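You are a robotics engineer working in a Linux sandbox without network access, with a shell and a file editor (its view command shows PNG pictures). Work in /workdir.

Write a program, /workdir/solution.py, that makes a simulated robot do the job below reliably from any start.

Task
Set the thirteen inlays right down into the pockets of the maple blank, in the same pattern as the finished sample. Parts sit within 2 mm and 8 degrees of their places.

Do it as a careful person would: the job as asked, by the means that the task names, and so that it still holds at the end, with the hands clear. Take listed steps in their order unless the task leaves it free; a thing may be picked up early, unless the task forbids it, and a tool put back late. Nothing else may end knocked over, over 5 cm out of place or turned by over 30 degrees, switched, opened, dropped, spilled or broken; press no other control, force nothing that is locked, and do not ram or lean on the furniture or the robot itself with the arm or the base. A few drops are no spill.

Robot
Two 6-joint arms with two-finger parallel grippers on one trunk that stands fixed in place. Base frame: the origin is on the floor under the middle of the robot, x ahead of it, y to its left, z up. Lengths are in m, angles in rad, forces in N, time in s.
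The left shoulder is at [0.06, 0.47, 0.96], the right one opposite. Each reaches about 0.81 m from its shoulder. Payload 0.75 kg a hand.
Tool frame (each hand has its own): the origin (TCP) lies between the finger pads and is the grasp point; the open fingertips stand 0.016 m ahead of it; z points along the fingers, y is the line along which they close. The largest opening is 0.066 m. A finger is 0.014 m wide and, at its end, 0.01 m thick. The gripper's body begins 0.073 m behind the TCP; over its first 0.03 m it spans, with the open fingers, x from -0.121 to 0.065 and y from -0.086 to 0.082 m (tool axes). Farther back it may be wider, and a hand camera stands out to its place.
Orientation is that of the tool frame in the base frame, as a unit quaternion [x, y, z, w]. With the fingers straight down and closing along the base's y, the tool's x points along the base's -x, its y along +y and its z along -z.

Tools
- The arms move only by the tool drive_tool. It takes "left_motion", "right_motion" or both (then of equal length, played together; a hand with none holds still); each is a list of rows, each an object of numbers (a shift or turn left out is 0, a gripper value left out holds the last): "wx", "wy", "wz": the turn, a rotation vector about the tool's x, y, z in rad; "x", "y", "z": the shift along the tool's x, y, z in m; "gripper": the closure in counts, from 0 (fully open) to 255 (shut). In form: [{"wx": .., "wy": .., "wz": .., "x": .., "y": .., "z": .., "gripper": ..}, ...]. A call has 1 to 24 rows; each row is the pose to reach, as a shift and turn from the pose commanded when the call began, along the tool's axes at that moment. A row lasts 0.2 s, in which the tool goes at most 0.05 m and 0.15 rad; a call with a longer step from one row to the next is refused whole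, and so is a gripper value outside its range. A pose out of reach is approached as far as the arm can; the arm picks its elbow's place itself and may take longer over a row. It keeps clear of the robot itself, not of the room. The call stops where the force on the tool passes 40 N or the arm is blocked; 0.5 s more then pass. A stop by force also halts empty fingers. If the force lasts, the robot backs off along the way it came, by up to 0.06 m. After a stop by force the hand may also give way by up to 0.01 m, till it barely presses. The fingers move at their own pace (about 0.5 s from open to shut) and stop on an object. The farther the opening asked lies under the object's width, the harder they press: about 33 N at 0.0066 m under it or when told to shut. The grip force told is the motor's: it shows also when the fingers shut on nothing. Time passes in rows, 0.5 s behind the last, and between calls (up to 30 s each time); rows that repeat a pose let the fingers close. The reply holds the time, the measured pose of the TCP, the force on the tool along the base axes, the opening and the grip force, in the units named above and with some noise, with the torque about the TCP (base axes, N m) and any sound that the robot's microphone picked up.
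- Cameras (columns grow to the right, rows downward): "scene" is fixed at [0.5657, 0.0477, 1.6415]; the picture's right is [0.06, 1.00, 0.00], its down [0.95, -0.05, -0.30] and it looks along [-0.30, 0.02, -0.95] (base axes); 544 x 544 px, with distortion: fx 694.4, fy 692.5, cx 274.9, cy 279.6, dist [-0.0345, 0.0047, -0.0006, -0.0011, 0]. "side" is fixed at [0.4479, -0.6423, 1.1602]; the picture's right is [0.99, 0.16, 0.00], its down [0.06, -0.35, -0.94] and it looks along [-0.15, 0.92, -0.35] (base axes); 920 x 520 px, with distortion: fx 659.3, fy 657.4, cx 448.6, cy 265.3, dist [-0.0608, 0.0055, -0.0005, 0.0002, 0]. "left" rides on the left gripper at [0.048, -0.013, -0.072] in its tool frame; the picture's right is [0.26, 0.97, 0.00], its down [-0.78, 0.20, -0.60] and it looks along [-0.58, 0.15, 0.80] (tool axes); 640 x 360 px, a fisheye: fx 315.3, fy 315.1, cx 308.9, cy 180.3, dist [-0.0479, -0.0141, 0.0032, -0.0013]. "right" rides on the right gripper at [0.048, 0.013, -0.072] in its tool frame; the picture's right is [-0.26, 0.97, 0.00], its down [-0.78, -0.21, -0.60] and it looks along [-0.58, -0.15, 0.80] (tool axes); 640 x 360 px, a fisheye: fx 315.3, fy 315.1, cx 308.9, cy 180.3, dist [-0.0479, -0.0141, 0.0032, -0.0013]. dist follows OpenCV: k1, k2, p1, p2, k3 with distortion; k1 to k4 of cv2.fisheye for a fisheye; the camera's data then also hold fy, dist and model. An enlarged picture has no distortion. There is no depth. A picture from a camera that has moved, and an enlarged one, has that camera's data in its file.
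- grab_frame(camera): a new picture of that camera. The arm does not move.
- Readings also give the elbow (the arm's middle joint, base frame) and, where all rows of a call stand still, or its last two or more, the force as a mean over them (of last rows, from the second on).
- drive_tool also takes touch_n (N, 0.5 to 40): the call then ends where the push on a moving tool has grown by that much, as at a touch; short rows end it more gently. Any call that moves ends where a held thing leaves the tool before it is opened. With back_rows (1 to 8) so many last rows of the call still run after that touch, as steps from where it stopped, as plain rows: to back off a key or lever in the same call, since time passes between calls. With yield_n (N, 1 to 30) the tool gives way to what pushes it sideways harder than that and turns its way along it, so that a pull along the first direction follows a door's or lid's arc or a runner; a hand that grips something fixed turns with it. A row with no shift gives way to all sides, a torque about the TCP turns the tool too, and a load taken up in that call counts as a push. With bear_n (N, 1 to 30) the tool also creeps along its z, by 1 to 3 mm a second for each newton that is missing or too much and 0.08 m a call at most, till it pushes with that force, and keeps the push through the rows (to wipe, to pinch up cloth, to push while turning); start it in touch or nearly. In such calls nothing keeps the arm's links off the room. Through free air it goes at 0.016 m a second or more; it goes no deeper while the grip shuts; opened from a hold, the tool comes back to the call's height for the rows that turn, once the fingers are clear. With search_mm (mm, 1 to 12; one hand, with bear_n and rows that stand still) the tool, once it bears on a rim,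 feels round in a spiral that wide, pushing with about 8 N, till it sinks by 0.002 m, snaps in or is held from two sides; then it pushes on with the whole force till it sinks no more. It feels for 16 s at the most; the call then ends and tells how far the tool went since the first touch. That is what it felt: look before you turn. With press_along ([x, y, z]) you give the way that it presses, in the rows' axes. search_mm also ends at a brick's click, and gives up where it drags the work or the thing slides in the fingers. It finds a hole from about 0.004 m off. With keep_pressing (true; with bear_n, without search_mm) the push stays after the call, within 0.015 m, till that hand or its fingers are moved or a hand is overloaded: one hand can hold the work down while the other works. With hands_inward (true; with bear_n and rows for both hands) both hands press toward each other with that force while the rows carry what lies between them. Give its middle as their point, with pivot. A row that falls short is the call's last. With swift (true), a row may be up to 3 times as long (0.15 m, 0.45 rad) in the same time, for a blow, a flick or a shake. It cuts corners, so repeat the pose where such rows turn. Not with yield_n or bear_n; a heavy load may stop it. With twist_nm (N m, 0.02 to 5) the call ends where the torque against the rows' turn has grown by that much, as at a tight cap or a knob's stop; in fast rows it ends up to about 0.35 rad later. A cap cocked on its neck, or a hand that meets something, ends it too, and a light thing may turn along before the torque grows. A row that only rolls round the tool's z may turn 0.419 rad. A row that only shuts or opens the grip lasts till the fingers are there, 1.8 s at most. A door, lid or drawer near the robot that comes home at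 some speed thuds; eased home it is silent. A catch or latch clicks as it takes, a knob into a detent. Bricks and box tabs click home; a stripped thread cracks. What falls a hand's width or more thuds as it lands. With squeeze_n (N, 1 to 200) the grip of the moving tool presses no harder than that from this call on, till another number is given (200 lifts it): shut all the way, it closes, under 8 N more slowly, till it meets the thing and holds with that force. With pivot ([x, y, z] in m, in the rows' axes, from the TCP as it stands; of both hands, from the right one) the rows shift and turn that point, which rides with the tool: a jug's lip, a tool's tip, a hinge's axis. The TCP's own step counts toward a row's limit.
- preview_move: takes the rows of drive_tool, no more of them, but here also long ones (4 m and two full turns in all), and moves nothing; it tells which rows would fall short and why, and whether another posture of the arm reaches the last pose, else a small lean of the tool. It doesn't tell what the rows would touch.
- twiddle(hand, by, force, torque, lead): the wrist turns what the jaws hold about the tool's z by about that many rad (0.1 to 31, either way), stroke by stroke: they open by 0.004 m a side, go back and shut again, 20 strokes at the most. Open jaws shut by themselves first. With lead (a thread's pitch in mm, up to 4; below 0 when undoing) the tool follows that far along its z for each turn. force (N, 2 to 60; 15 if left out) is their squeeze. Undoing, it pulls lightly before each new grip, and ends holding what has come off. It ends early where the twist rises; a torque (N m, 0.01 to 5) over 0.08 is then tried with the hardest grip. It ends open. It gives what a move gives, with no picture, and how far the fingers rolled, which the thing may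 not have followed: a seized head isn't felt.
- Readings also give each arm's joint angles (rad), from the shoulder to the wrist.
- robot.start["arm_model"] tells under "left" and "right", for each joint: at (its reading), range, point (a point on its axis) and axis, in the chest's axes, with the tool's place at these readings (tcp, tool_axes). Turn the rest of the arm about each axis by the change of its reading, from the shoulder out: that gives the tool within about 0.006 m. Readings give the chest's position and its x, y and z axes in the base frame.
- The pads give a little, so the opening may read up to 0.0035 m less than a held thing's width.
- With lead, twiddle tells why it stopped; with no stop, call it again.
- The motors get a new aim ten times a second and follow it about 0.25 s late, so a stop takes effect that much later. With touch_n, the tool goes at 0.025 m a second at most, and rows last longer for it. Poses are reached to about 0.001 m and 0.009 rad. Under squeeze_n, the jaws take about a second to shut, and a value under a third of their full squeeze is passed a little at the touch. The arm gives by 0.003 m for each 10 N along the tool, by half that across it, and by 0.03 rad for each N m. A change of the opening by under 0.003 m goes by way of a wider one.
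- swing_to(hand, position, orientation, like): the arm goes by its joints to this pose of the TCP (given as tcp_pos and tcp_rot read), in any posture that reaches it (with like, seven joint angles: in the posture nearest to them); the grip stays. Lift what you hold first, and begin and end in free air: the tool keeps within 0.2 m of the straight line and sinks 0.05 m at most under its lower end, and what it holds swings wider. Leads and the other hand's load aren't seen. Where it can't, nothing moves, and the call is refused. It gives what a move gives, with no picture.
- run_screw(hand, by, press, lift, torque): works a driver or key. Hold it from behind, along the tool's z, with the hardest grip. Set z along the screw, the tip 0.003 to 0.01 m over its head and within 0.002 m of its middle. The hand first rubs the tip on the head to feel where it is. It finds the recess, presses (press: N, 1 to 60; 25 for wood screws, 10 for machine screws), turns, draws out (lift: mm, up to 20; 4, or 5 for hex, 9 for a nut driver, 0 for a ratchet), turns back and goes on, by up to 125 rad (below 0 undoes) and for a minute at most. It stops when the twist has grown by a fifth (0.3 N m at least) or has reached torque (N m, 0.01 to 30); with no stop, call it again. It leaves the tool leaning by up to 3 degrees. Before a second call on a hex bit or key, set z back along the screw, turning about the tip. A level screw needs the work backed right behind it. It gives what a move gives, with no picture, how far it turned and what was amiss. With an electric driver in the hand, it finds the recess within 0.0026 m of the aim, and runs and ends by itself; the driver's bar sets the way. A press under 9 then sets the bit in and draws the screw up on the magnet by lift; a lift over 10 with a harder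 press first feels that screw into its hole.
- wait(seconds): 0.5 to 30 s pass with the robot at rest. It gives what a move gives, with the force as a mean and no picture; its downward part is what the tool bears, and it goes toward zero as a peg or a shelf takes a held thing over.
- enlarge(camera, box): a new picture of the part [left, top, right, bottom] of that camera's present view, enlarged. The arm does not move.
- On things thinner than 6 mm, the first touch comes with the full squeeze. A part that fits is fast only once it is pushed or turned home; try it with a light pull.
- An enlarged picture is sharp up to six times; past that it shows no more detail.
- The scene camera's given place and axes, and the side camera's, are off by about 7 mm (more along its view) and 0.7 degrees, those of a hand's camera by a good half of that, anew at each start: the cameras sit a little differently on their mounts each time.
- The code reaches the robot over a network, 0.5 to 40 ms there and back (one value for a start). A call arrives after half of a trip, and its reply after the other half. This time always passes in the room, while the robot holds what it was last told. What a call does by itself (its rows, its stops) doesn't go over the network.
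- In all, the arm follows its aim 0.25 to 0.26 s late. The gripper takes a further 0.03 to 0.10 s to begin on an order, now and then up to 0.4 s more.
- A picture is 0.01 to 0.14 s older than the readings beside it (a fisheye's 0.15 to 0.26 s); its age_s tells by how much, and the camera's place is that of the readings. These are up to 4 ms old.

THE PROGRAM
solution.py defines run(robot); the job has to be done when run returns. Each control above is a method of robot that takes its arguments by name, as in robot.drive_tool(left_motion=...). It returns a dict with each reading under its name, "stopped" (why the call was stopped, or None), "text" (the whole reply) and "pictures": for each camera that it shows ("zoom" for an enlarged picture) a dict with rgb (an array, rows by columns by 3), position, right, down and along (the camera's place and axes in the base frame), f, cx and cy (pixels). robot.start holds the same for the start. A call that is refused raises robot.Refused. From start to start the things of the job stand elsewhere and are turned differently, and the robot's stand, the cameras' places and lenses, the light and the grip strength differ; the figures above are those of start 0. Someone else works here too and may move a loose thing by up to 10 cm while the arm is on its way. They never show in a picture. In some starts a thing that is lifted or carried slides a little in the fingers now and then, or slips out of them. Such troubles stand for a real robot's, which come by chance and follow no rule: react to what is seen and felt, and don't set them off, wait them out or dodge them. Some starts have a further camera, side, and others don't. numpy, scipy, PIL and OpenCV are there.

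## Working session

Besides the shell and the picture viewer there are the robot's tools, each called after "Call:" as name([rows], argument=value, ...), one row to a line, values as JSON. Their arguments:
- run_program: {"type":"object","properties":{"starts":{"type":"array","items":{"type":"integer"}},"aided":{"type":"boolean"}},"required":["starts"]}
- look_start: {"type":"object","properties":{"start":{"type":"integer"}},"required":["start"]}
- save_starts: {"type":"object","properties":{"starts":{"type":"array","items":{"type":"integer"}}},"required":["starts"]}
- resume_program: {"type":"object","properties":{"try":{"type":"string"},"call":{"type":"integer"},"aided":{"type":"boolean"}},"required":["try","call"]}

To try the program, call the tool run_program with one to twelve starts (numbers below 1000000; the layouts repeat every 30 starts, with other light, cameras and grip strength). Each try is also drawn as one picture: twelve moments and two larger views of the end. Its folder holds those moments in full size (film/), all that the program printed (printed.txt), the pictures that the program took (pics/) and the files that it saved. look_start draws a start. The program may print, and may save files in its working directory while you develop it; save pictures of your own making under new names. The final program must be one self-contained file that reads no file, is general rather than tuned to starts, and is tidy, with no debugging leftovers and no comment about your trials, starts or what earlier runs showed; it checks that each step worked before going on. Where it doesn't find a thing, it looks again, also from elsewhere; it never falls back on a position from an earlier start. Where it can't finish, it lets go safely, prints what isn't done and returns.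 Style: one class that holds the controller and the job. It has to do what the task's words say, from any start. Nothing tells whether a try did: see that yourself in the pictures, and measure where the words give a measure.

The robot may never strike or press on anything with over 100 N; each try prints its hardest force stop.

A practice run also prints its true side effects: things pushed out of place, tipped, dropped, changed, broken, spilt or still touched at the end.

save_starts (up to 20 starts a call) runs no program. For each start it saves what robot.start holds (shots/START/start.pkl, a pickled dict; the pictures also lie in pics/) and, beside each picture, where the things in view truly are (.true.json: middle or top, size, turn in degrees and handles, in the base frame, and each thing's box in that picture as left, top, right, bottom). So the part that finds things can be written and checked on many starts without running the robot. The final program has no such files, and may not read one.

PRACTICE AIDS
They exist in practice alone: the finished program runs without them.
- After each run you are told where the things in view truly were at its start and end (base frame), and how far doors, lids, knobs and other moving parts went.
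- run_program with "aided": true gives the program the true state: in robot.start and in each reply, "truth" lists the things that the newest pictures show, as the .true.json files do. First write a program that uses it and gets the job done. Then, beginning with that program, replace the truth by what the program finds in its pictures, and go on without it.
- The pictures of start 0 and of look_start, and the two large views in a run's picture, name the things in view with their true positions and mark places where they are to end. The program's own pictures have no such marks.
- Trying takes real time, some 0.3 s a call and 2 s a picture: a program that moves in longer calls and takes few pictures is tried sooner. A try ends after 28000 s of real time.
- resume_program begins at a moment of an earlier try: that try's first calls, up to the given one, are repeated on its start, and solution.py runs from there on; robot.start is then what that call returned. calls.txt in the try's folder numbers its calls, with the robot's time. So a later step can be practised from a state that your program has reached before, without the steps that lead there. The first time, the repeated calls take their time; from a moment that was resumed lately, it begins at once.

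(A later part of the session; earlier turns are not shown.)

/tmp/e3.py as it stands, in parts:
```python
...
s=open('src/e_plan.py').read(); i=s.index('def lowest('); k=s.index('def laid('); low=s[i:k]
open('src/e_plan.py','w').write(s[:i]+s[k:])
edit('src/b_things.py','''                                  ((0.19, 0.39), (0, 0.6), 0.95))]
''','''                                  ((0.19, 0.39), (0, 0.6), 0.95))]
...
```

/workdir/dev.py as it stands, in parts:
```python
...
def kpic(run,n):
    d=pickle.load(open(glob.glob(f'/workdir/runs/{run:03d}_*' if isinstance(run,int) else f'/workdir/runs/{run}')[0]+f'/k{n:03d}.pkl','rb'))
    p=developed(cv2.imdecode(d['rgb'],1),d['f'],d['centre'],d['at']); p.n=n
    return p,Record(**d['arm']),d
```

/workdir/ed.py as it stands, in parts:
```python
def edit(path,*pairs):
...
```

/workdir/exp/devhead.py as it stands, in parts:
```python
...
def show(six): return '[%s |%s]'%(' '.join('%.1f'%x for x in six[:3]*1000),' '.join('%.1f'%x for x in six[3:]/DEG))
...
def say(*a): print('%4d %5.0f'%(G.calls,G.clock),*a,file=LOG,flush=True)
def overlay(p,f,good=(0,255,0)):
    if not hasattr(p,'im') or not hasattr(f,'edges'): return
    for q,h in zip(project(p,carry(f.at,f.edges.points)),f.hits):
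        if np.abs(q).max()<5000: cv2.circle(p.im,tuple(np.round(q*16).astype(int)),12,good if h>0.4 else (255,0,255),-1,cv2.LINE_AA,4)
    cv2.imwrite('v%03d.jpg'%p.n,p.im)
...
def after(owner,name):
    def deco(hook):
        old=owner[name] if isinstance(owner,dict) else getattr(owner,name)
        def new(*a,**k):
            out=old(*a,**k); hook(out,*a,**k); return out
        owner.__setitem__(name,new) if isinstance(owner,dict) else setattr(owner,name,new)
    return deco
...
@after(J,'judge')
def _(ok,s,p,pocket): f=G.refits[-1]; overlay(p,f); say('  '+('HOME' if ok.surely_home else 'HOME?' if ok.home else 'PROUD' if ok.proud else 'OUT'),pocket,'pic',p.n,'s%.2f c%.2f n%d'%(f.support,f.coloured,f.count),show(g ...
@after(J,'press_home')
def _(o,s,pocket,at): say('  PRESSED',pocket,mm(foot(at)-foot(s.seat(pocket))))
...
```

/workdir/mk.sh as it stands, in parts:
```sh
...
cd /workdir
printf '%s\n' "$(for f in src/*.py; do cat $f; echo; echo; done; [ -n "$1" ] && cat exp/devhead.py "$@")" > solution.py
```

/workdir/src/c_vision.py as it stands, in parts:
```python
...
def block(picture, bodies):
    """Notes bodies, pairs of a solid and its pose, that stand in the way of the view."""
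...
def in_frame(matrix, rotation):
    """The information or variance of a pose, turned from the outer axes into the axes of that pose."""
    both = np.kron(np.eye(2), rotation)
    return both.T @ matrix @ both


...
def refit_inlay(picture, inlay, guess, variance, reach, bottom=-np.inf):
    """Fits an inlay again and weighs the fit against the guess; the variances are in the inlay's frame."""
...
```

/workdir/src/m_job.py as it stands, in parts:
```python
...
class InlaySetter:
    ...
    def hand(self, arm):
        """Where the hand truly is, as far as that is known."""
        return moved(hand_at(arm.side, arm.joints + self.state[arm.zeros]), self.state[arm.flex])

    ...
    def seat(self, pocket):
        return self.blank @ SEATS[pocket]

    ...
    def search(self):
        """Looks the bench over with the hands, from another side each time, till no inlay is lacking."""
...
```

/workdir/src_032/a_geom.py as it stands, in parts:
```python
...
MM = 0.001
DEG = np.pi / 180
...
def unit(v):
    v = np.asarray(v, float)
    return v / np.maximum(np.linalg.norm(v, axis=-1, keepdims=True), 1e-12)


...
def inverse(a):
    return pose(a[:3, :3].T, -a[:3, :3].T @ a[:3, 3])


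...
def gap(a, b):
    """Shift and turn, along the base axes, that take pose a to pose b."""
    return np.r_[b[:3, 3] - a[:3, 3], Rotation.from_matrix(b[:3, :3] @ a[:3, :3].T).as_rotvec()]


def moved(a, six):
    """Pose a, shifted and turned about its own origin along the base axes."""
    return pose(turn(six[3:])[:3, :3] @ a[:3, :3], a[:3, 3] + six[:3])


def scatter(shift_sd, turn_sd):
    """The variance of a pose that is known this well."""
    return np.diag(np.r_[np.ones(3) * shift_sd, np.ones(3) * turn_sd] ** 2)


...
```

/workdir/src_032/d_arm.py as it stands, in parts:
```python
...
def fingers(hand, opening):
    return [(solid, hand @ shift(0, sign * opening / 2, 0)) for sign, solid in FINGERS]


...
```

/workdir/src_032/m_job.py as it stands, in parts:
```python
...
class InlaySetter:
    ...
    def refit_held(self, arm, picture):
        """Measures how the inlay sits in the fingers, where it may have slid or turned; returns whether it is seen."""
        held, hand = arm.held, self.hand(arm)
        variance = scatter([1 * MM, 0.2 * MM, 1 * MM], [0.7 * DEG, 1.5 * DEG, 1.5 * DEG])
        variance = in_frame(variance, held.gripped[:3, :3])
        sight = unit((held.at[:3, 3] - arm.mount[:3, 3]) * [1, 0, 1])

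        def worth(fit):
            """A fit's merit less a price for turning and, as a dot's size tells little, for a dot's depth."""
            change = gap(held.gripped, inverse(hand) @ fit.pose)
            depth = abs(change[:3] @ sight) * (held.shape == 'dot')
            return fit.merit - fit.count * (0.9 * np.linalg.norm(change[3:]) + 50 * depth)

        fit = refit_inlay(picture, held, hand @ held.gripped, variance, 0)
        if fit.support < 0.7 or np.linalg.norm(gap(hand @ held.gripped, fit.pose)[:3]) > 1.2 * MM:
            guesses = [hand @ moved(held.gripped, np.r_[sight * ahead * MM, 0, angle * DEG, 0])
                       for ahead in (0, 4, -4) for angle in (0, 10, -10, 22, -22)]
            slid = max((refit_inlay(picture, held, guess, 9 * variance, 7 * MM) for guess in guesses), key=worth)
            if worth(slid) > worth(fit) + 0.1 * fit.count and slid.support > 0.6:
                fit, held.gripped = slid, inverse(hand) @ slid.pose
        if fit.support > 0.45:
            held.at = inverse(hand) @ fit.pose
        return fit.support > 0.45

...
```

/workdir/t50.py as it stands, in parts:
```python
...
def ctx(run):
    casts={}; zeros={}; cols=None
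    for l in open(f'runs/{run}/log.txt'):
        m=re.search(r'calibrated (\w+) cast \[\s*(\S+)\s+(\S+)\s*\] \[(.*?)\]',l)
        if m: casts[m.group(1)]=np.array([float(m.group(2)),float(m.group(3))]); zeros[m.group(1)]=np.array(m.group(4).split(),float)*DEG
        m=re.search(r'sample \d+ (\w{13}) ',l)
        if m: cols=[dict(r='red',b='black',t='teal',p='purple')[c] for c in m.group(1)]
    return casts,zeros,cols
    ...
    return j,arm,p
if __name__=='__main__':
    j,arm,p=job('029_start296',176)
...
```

```bash
cd /workdir; grep -n "creases" src/*.py; grep -n "slid.support" src/m_job.py; cat > t62.py <<'EOF'
from t50 import *
import copy
from multiprocessing import Pool
def cases():
    for f in sorted(glob.glob('runs/03[14]_start*/log.txt')+glob.glob('runs/02[78]_start*/log.txt')):
        for l in open(f):
            m=re.search(r'held pic (\d+) .*SLID',l)
            if m: yield f.split('/')[1],int(m.group(1))
def ev(c):
    run,n=c
    try:
        casts,zeros,cols=ctx(run); p,a,d=kpic(run,n); held=copy.deepcopy(a.held); hand=p.at@inverse(a.mount)
        p.cast=casts[a.side]; block(p,fingers(hand,held.width+0.2*MM))
        variance=in_frame(scatter([1*MM,0.2*MM,1*MM],[0.7*DEG,1.5*DEG,1.5*DEG]),held.gripped[:3,:3])
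        sight=unit((held.at[:3,3]-a.mount[:3,3])*[1,0,1])
        def worth(fit):
            change=gap(held.gripped,inverse(hand)@fit.pose); depth=abs(change[:3]@sight)*(held.shape=='dot')
            return fit.merit-fit.count*(0.9*np.linalg.norm(change[3:])+50*depth)
        fit=refit_inlay(p,held,hand@held.gripped,variance,0)
        guesses=[hand@moved(held.gripped,np.r_[sight*ahead*MM,0,angle*DEG,0]) for ahead in (0,4,-4) for angle in (0,10,-10,22,-22)]
        slid=max((refit_inlay(p,held,g,9*variance,7*MM) for g in guesses),key=worth)
        return '%s %d %s %s first s%.2f n%d cr%.2f slid s%.2f n%d cr%.2f %s %s'%(run,n,held.colour,held.shape,fit.support,fit.count,fit.creases,slid.support,slid.count,slid.creases,re.sub(' +',' ',show(gap(held.gripped,inverse(hand)@slid.pose))),'' if slid.support*slid.count>fit.support*fit.count else 'BLOCKED')
    except Exception as e: return '%s %d %r'%(run,n,e)
if __name__=='__main__':
    with Pool(2) as P: print('\n'.join(P.map(ev,list(cases()),1)))
EOF
time python3 t62.py
```

```text
src/a_geom.py:162:    """The edges that an eye, given in the solid's frame, sees: its outline and, less sharply, its creases."""
src/c_vision.py:98:    (creases) that lie on an edge.
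src/c_vision.py:101:    unseen = Record(at=guess, information=np.zeros((6, 6)), support=0.0, creases=0.0, count=0, evidence=0.0)
src/c_vision.py:139:        fit.creases = fit.hits[~edges.rim].sum() / max((~edges.rim).sum(), 1)
src/m_job.py:1041:            near = (fit.support > 0.8 and fit.creases > 0.4 and fit.coloured > 0.5
src/m_job.py:1044:            return Record(home=home, proud=near and not home, pose=fit.pose, score=fit.support + 0.4 * fit.creases)
846:            if (worth(slid) > worth(fit) + 0.1 * fit.count and slid.support > 0.6
847:                    and slid.support * slid.count > fit.support * fit.count):
027_start285 148 purple diamond first s0.66 n64 cr0.01 slid s0.82 n89 cr0.95 [ -2.83 -0.44 1.20 | 2.24 0.50 1.19] 
027_start288 18 red arrow first s0.76 n89 cr0.79 slid s0.89 n78 cr0.83 [ 0.72 -0.94 -1.25 | -0.52 -1.60 -0.35] 
027_start288 44 black dot first s0.53 n46 cr0.83 slid s0.75 n38 cr0.92 [ 0.99 -1.06 0.48 | -0.44 0.86 -0.02] 
027_start288 54 black bar first s0.68 n57 cr0.00 slid s0.85 n56 cr0.00 [ -1.74 -1.03 1.62 | 0.12 -0.25 0.34] 
027_start288 67 black bar first s0.84 n59 cr0.00 slid s0.82 n39 cr0.93 [ 0.93 0.50 2.66 | -0.57 2.68 -0.66] BLOCKED
027_start288 126 purple diamond first s0.68 n85 cr0.82 slid s0.81 n66 cr0.93 [ -0.06 -1.11 0.96 | 0.03 0.42 -0.49] BLOCKED
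027_start288 133 red dot first s0.61 n43 cr0.74 slid s0.87 n38 cr0.73 [ 0.84 -1.00 0.73 | 0.18 0.60 0.07] 
027_start288 150 red dot first s0.63 n43 cr0.95 slid s0.86 n36 cr0.96 [ -0.48 -1.04 -0.79 | 0.20 0.98 0.49] 
027_start289 104 purple diamond first s0.67 n91 cr0.88 slid s0.81 n88 cr0.83 [ 0.72 0.18 0.18 | -0.66 -0.39 -0.06] 
027_start289 120 red arrow first s0.79 n96 cr0.18 slid s0.89 n95 cr0.88 [ -0.96 0.55 -3.35 | -1.11 9.32 0.08] 
027_start292 148 red dot first s0.55 n52 cr0.06 slid s0.74 n49 cr0.92 [ -2.02 0.02 -0.94 | -0.27 -0.31 1.28] 
027_start292 158 teal lozenge first s0.69 n108 cr0.70 slid s0.94 n96 cr0.80 [ -1.68 -0.40 1.46 | 5.53 -0.20 -1.67] 
028_start294 90 black bar first s0.69 n59 cr0.00 slid s0.68 n55 cr0.81 [ -0.06 -0.58 2.83 | 2.30 -2.39 -0.30] BLOCKED
028_start294 105 purple diamond first s0.71 n72 cr0.00 slid s0.86 n74 cr0.81 [ 4.18 -0.28 -3.13 | -0.39 5.36 0.11] 
028_start296 88 teal bar first s0.69 n69 cr0.88 slid s0.77 n76 cr0.85 [ -0.14 0.17 1.89 | -0.15 -0.13 -0.86] 
028_start296 128 red arrow first s0.57 n82 cr0.61 slid s0.73 n93 cr0.77 [ -1.02 -0.84 2.22 | 6.07 0.46 -0.43] 
028_start298 108 purple diamond first s0.88 n59 cr0.00 slid s0.87 n59 cr0.92 [ 0.38 -0.49 1.92 | -0.95 -1.23 0.33] BLOCKED
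028_start298 165 purple diamond first s0.18 n72 cr0.62 slid s0.83 n73 cr0.94 [ -4.44 0.02 1.56 | -2.02 -17.17 -5.14] 
028_start299 28 teal bar first s0.59 n62 cr0.92 slid s0.89 n53 cr0.92 [ 3.27 0.39 -0.75 | -0.42 0.92 0.34] 
028_start299 61 red dot first s0.64 n40 cr0.97 slid s0.83 n40 cr0.99 [ 0.47 -0.11 -0.77 | 0.50 9.90 1.40] 
028_start303 88 black bar first s0.79 n48 cr0.92 slid s0.84 n58 cr0.82 [ -2.86 -0.75 1.71 | 2.44 -0.48 1.06] 
028_start303 156 teal lozenge first s0.26 n115 cr0.59 slid s0.90 n115 cr0.76 [ 1.23 0.06 3.46 | 0.09 0.67 0.24] 
028_start307 67 teal lozenge first s0.43 n112 cr0.34 slid s0.86 n107 cr0.74 [ 0.85 -0.64 3.10 | 7.23 5.98 -2.87] 
028_start307 153 purple diamond first s0.80 n76 cr0.94 slid s0.84 n90 cr0.94 [ 1.73 -0.32 -5.58 | 0.25 -0.12 -0.10] 
028_start307 252 red arrow first s0.28 n71 cr0.40 slid s0.64 n74 cr0.09 [ -0.45 1.03 0.99 | -1.46 0.68 -0.21] 
028_start307 254 red arrow first s0.58 n89 cr0.79 slid s0.82 n71 cr0.88 [ -0.27 -1.02 0.45 | -1.08 -5.68 1.11] 
028_start308 100 black bar first s0.71 n51 cr0.00 slid s0.70 n56 cr0.79 [ -3.30 0.25 4.11 | -1.59 -10.02 1.74] 
028_start314 88 red dot first s0.69 n37 cr0.00 slid s0.89 n39 cr0.00 [ 1.17 0.81 0.47 | -0.86 -3.68 -3.95] 
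028_start314 158 red dot first s0.68 n39 cr0.00 slid s0.88 n38 cr0.00 [ 0.96 0.54 0.14 | -1.08 1.42 -3.82] 
028_start322 129 teal lozenge first s0.60 n111 cr0.41 slid s0.89 n94 cr0.79 [ 0.68 -0.25 -1.10 | 8.48 -1.47 -2.39] 
031_start332 20 red arrow first s0.78 n77 cr0.00 slid s0.95 n82 cr0.00 [ 3.50 0.46 -1.81 | -0.97 1.17 -1.19] 
031_start332 80 teal lozenge first s0.61 n109 cr0.64 slid s0.91 n98 cr0.78 [ -1.35 -0.16 2.06 | 6.65 -0.36 -3.08] 
031_start332 110 purple diamond first s0.69 n77 cr0.91 slid s0.81 n87 cr0.91 [ -0.61 0.31 0.74 | -1.33 -0.53 -0.56] 
031_start333 41 black dot first s0.55 n41 cr0.91 slid s0.84 n37 cr0.00 [ 0.53 -0.59 0.56 | 0.78 8.58 2.42] 
031_start333 111 black bar first s0.78 n48 cr0.90 slid s0.85 n60 cr0.87 [ -2.89 -0.60 1.92 | 2.35 -0.36 0.77] 
031_start333 119 purple diamond first s0.75 n85 cr0.00 slid s0.87 n78 cr0.00 [ -0.22 0.08 4.48 | 1.94 -1.37 1.00] 
031_start333 188 black dot first s0.41 n53 cr0.12 slid s0.83 n51 cr0.96 [ -2.61 -0.03 -0.44 | 0.20 -0.63 -0.91] 
031_start334 95 red arrow first s0.79 n70 cr0.83 slid s0.86 n70 cr0.84 [ -2.28 0.05 1.48 | 1.32 -4.41 1.07] 
031_start335 29 teal bar first s0.49 n56 cr0.93 slid s0.81 n59 cr0.94 [ 1.88 -0.16 -1.64 | 4.29 0.05 -2.28] 
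031_start335 110 purple diamond first s0.85 n68 cr0.71 slid s0.85 n68 cr0.80 [ -1.49 -0.16 -0.56 | 0.91 0.73 0.69] 
031_start336 106 red arrow first s0.53 n76 cr0.07 slid s0.82 n95 cr0.89 [ -1.83 0.13 -2.21 | -2.17 -0.49 -0.08] 
031_start336 119 purple diamond first s0.45 n89 cr0.67 slid s0.77 n90 cr0.74 [ -2.15 -0.22 -0.67 | 0.89 -0.86 -0.21] 
031_start337 18 red arrow first s0.66 n69 cr0.32 slid s0.85 n70 cr0.80 [ -1.21 0.56 3.37 | -6.63 -0.76 0.50] 
031_start337 72 teal lozenge first s0.59 n106 cr0.65 slid s0.89 n108 cr0.75 [ -0.67 -0.53 -0.60 | 7.26 0.46 -1.23] 
031_start338 42 black bar first s0.78 n52 cr0.00 slid s0.81 n43 cr0.87 [ 0.38 -0.28 1.39 | 1.28 0.01 1.69] BLOCKED
031_start338 90 black bar first s0.73 n53 cr0.69 slid s0.80 n60 cr0.83 [ -1.27 -0.47 -0.30 | 2.97 3.71 3.12] 
031_start338 192 black dot first s0.42 n32 cr0.89 slid s0.83 n31 cr0.97 [ 1.19 0.46 3.32 | 0.27 2.93 0.93] 
031_start341 44 black bar first s0.67 n65 cr0.16 slid s0.78 n65 cr0.17 [ 0.95 -0.73 0.70 | 1.45 4.34 2.25] 
031_start341 84 black bar first s0.50 n78 cr0.67 slid s0.67 n76 cr0.75 [ 0.16 -0.07 -0.36 | -1.21 0.54 -0.53] 
034_start204 42 teal bar first s0.66 n47 cr0.92 slid s0.82 n47 cr0.86 [ -1.49 -0.21 0.81 | 0.24 -0.67 0.06] 
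034_start204 79 black bar first s0.62 n37 cr0.94 slid s0.78 n33 cr0.79 [ 0.43 -0.35 2.49 | -0.59 8.57 -0.83] 
034_start204 139 purple diamond first s0.68 n80 cr0.90 slid s0.88 n80 cr0.95 [ -2.53 0.20 1.95 | -0.29 -1.46 -0.79] 
034_start207 21 red arrow first s0.59 n82 cr0.81 slid s0.81 n76 cr0.84 [ -2.22 -0.12 0.17 | 0.36 1.61 -0.19] 
034_start207 104 red dot first s0.40 n50 cr0.08 slid s0.70 n47 cr0.88 [ -1.70 -0.30 -1.58 | 0.91 0.00 -1.64] 
034_start287 43 black bar first s0.66 n57 cr0.80 slid s0.68 n54 cr0.85 [ 0.20 0.32 -2.04 | -0.88 5.16 0.52] BLOCKED
034_start287 54 purple diamond first s0.78 n78 cr0.78 slid s0.87 n86 cr0.83 [ -0.21 -0.13 3.01 | 0.14 -0.39 -0.40] 
034_start298 52 purple diamond first s0.62 n63 cr0.82 slid s0.91 n64 cr0.84 [ -2.38 -0.12 -0.28 | 0.07 0.08 -0.58] 
034_start298 88 teal bar first s0.69 n42 cr0.00 slid s0.79 n42 cr0.96 [ 1.72 0.09 0.39 | 0.24 -3.95 -0.81] 
034_start310 50 black bar first s0.74 n44 cr0.98 slid s0.71 n44 cr0.95 [ 0.23 -0.71 3.71 | -0.11 4.10 1.19] BLOCKED
034_start314 62 black bar first s0.54 n52 cr0.26 slid s0.61 n50 cr0.81 [ -2.51 0.24 0.32 | 0.62 1.54 -0.37] 
034_start340 105 red arrow first s0.54 n81 cr0.70 slid s0.90 n95 cr0.97 [ -1.54 0.20 -2.79 | -2.93 0.77 -1.88] 
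034_start344 141 teal bar first s0.20 n72 cr0.91 slid s0.94 n77 cr0.95 [ 0.92 -0.45 4.77 | -0.14 -1.81 1.51] 
real	0m35.074s
user	0m58.547s
sys	0m8.756s
```

```bash
cd /workdir; cat > /tmp/e2.py <<'EOF'
from ed import *
edit('src/m_job.py',
'''            if (worth(slid) > worth(fit) + 0.1 * fit.count and slid.support > 0.6
                    and slid.support * slid.count > fit.support * fit.count):
''','''            if worth(slid) > worth(fit) + 0.1 * fit.count and slid.support > 0.6:
''',
'''            return Record(home=home, proud=near and not home, pose=fit.pose, score=fit.support + 0.4 * fit.creases)
''','''            return Record(home=home, proud=near and not home, pose=fit.pose, score=fit.support + 0.4 * fit.creases)
''')
edit('exp/devhead.py',
'''def _(ok,s,p,pocket): f=G.refits[-1]; overlay(p,f); say(''','''def _(ok,s,p,pocket): f=next(f for f in G.refits[::-1] if f.pose is ok.pose); overlay(p,f); say(''',
''''pic',p.n,'s%.2f c%.2f n%d'%(f.support,f.coloured,f.count),show(gap(f.guess,f.pose)))
@after(J,'press_home')''',''''pic',p.n,'s%.2f c%.2f n%d i%.2f'%(f.support,f.coloured,f.count,f.creases),show(gap(s.seat(pocket),f.pose)))
@after(J,'press_home')''')
EOF
PYTHONPATH=. python3 /tmp/e2.py && ./mk.sh exp/none.py && python3 -c "import ast;ast.parse(open('solution.py').read());print('ok')"; cat dry3.py | head -30
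```

```text
ok
src=open('/workdir/dry.py').read().split('r=R(); run(r)')[0]; exec(src)
r=R(); r.Refused=KeyError; j=InlaySetter(Spy(r)); Gd=Spy.__init__.__globals__['G']; Gd.job=j
j.state[24:]=[0.6,0,0.05]; j.bench=j.blank; j.park_both()
cnt=[0]
def sp(s,arm,pocket,reach,clear=True):
    cnt[0]+=not clear
    return s.off_seat(arm,pocket)*[1,1,0]+[0,0,(0.006,0.004,0.0045,0)[cnt[0]%4]]
type(j).sight_pocket=sp
for pocket in range(13):
    arm=j.arms['right' if pocket<7 else 'left']; shape=POCKETS[pocket][0]; gr=GRASPS[shape]
    w=j.deliveries(j.room(),arm,shape,gr,j.seat_goals(pocket)); k=(w.costs+gr.costs).argmin(); at=inverse(gr.hands[k])
    arm.held=Record(colour='red',shape=shape,width=gr.widths[k],at=at,gripped=at,first=at)
    try: j.insert(arm,pocket,w.poses[k])
    except Mishap as e: print(e)
    j.done.add(pocket)
print(open('log.txt').read())
```

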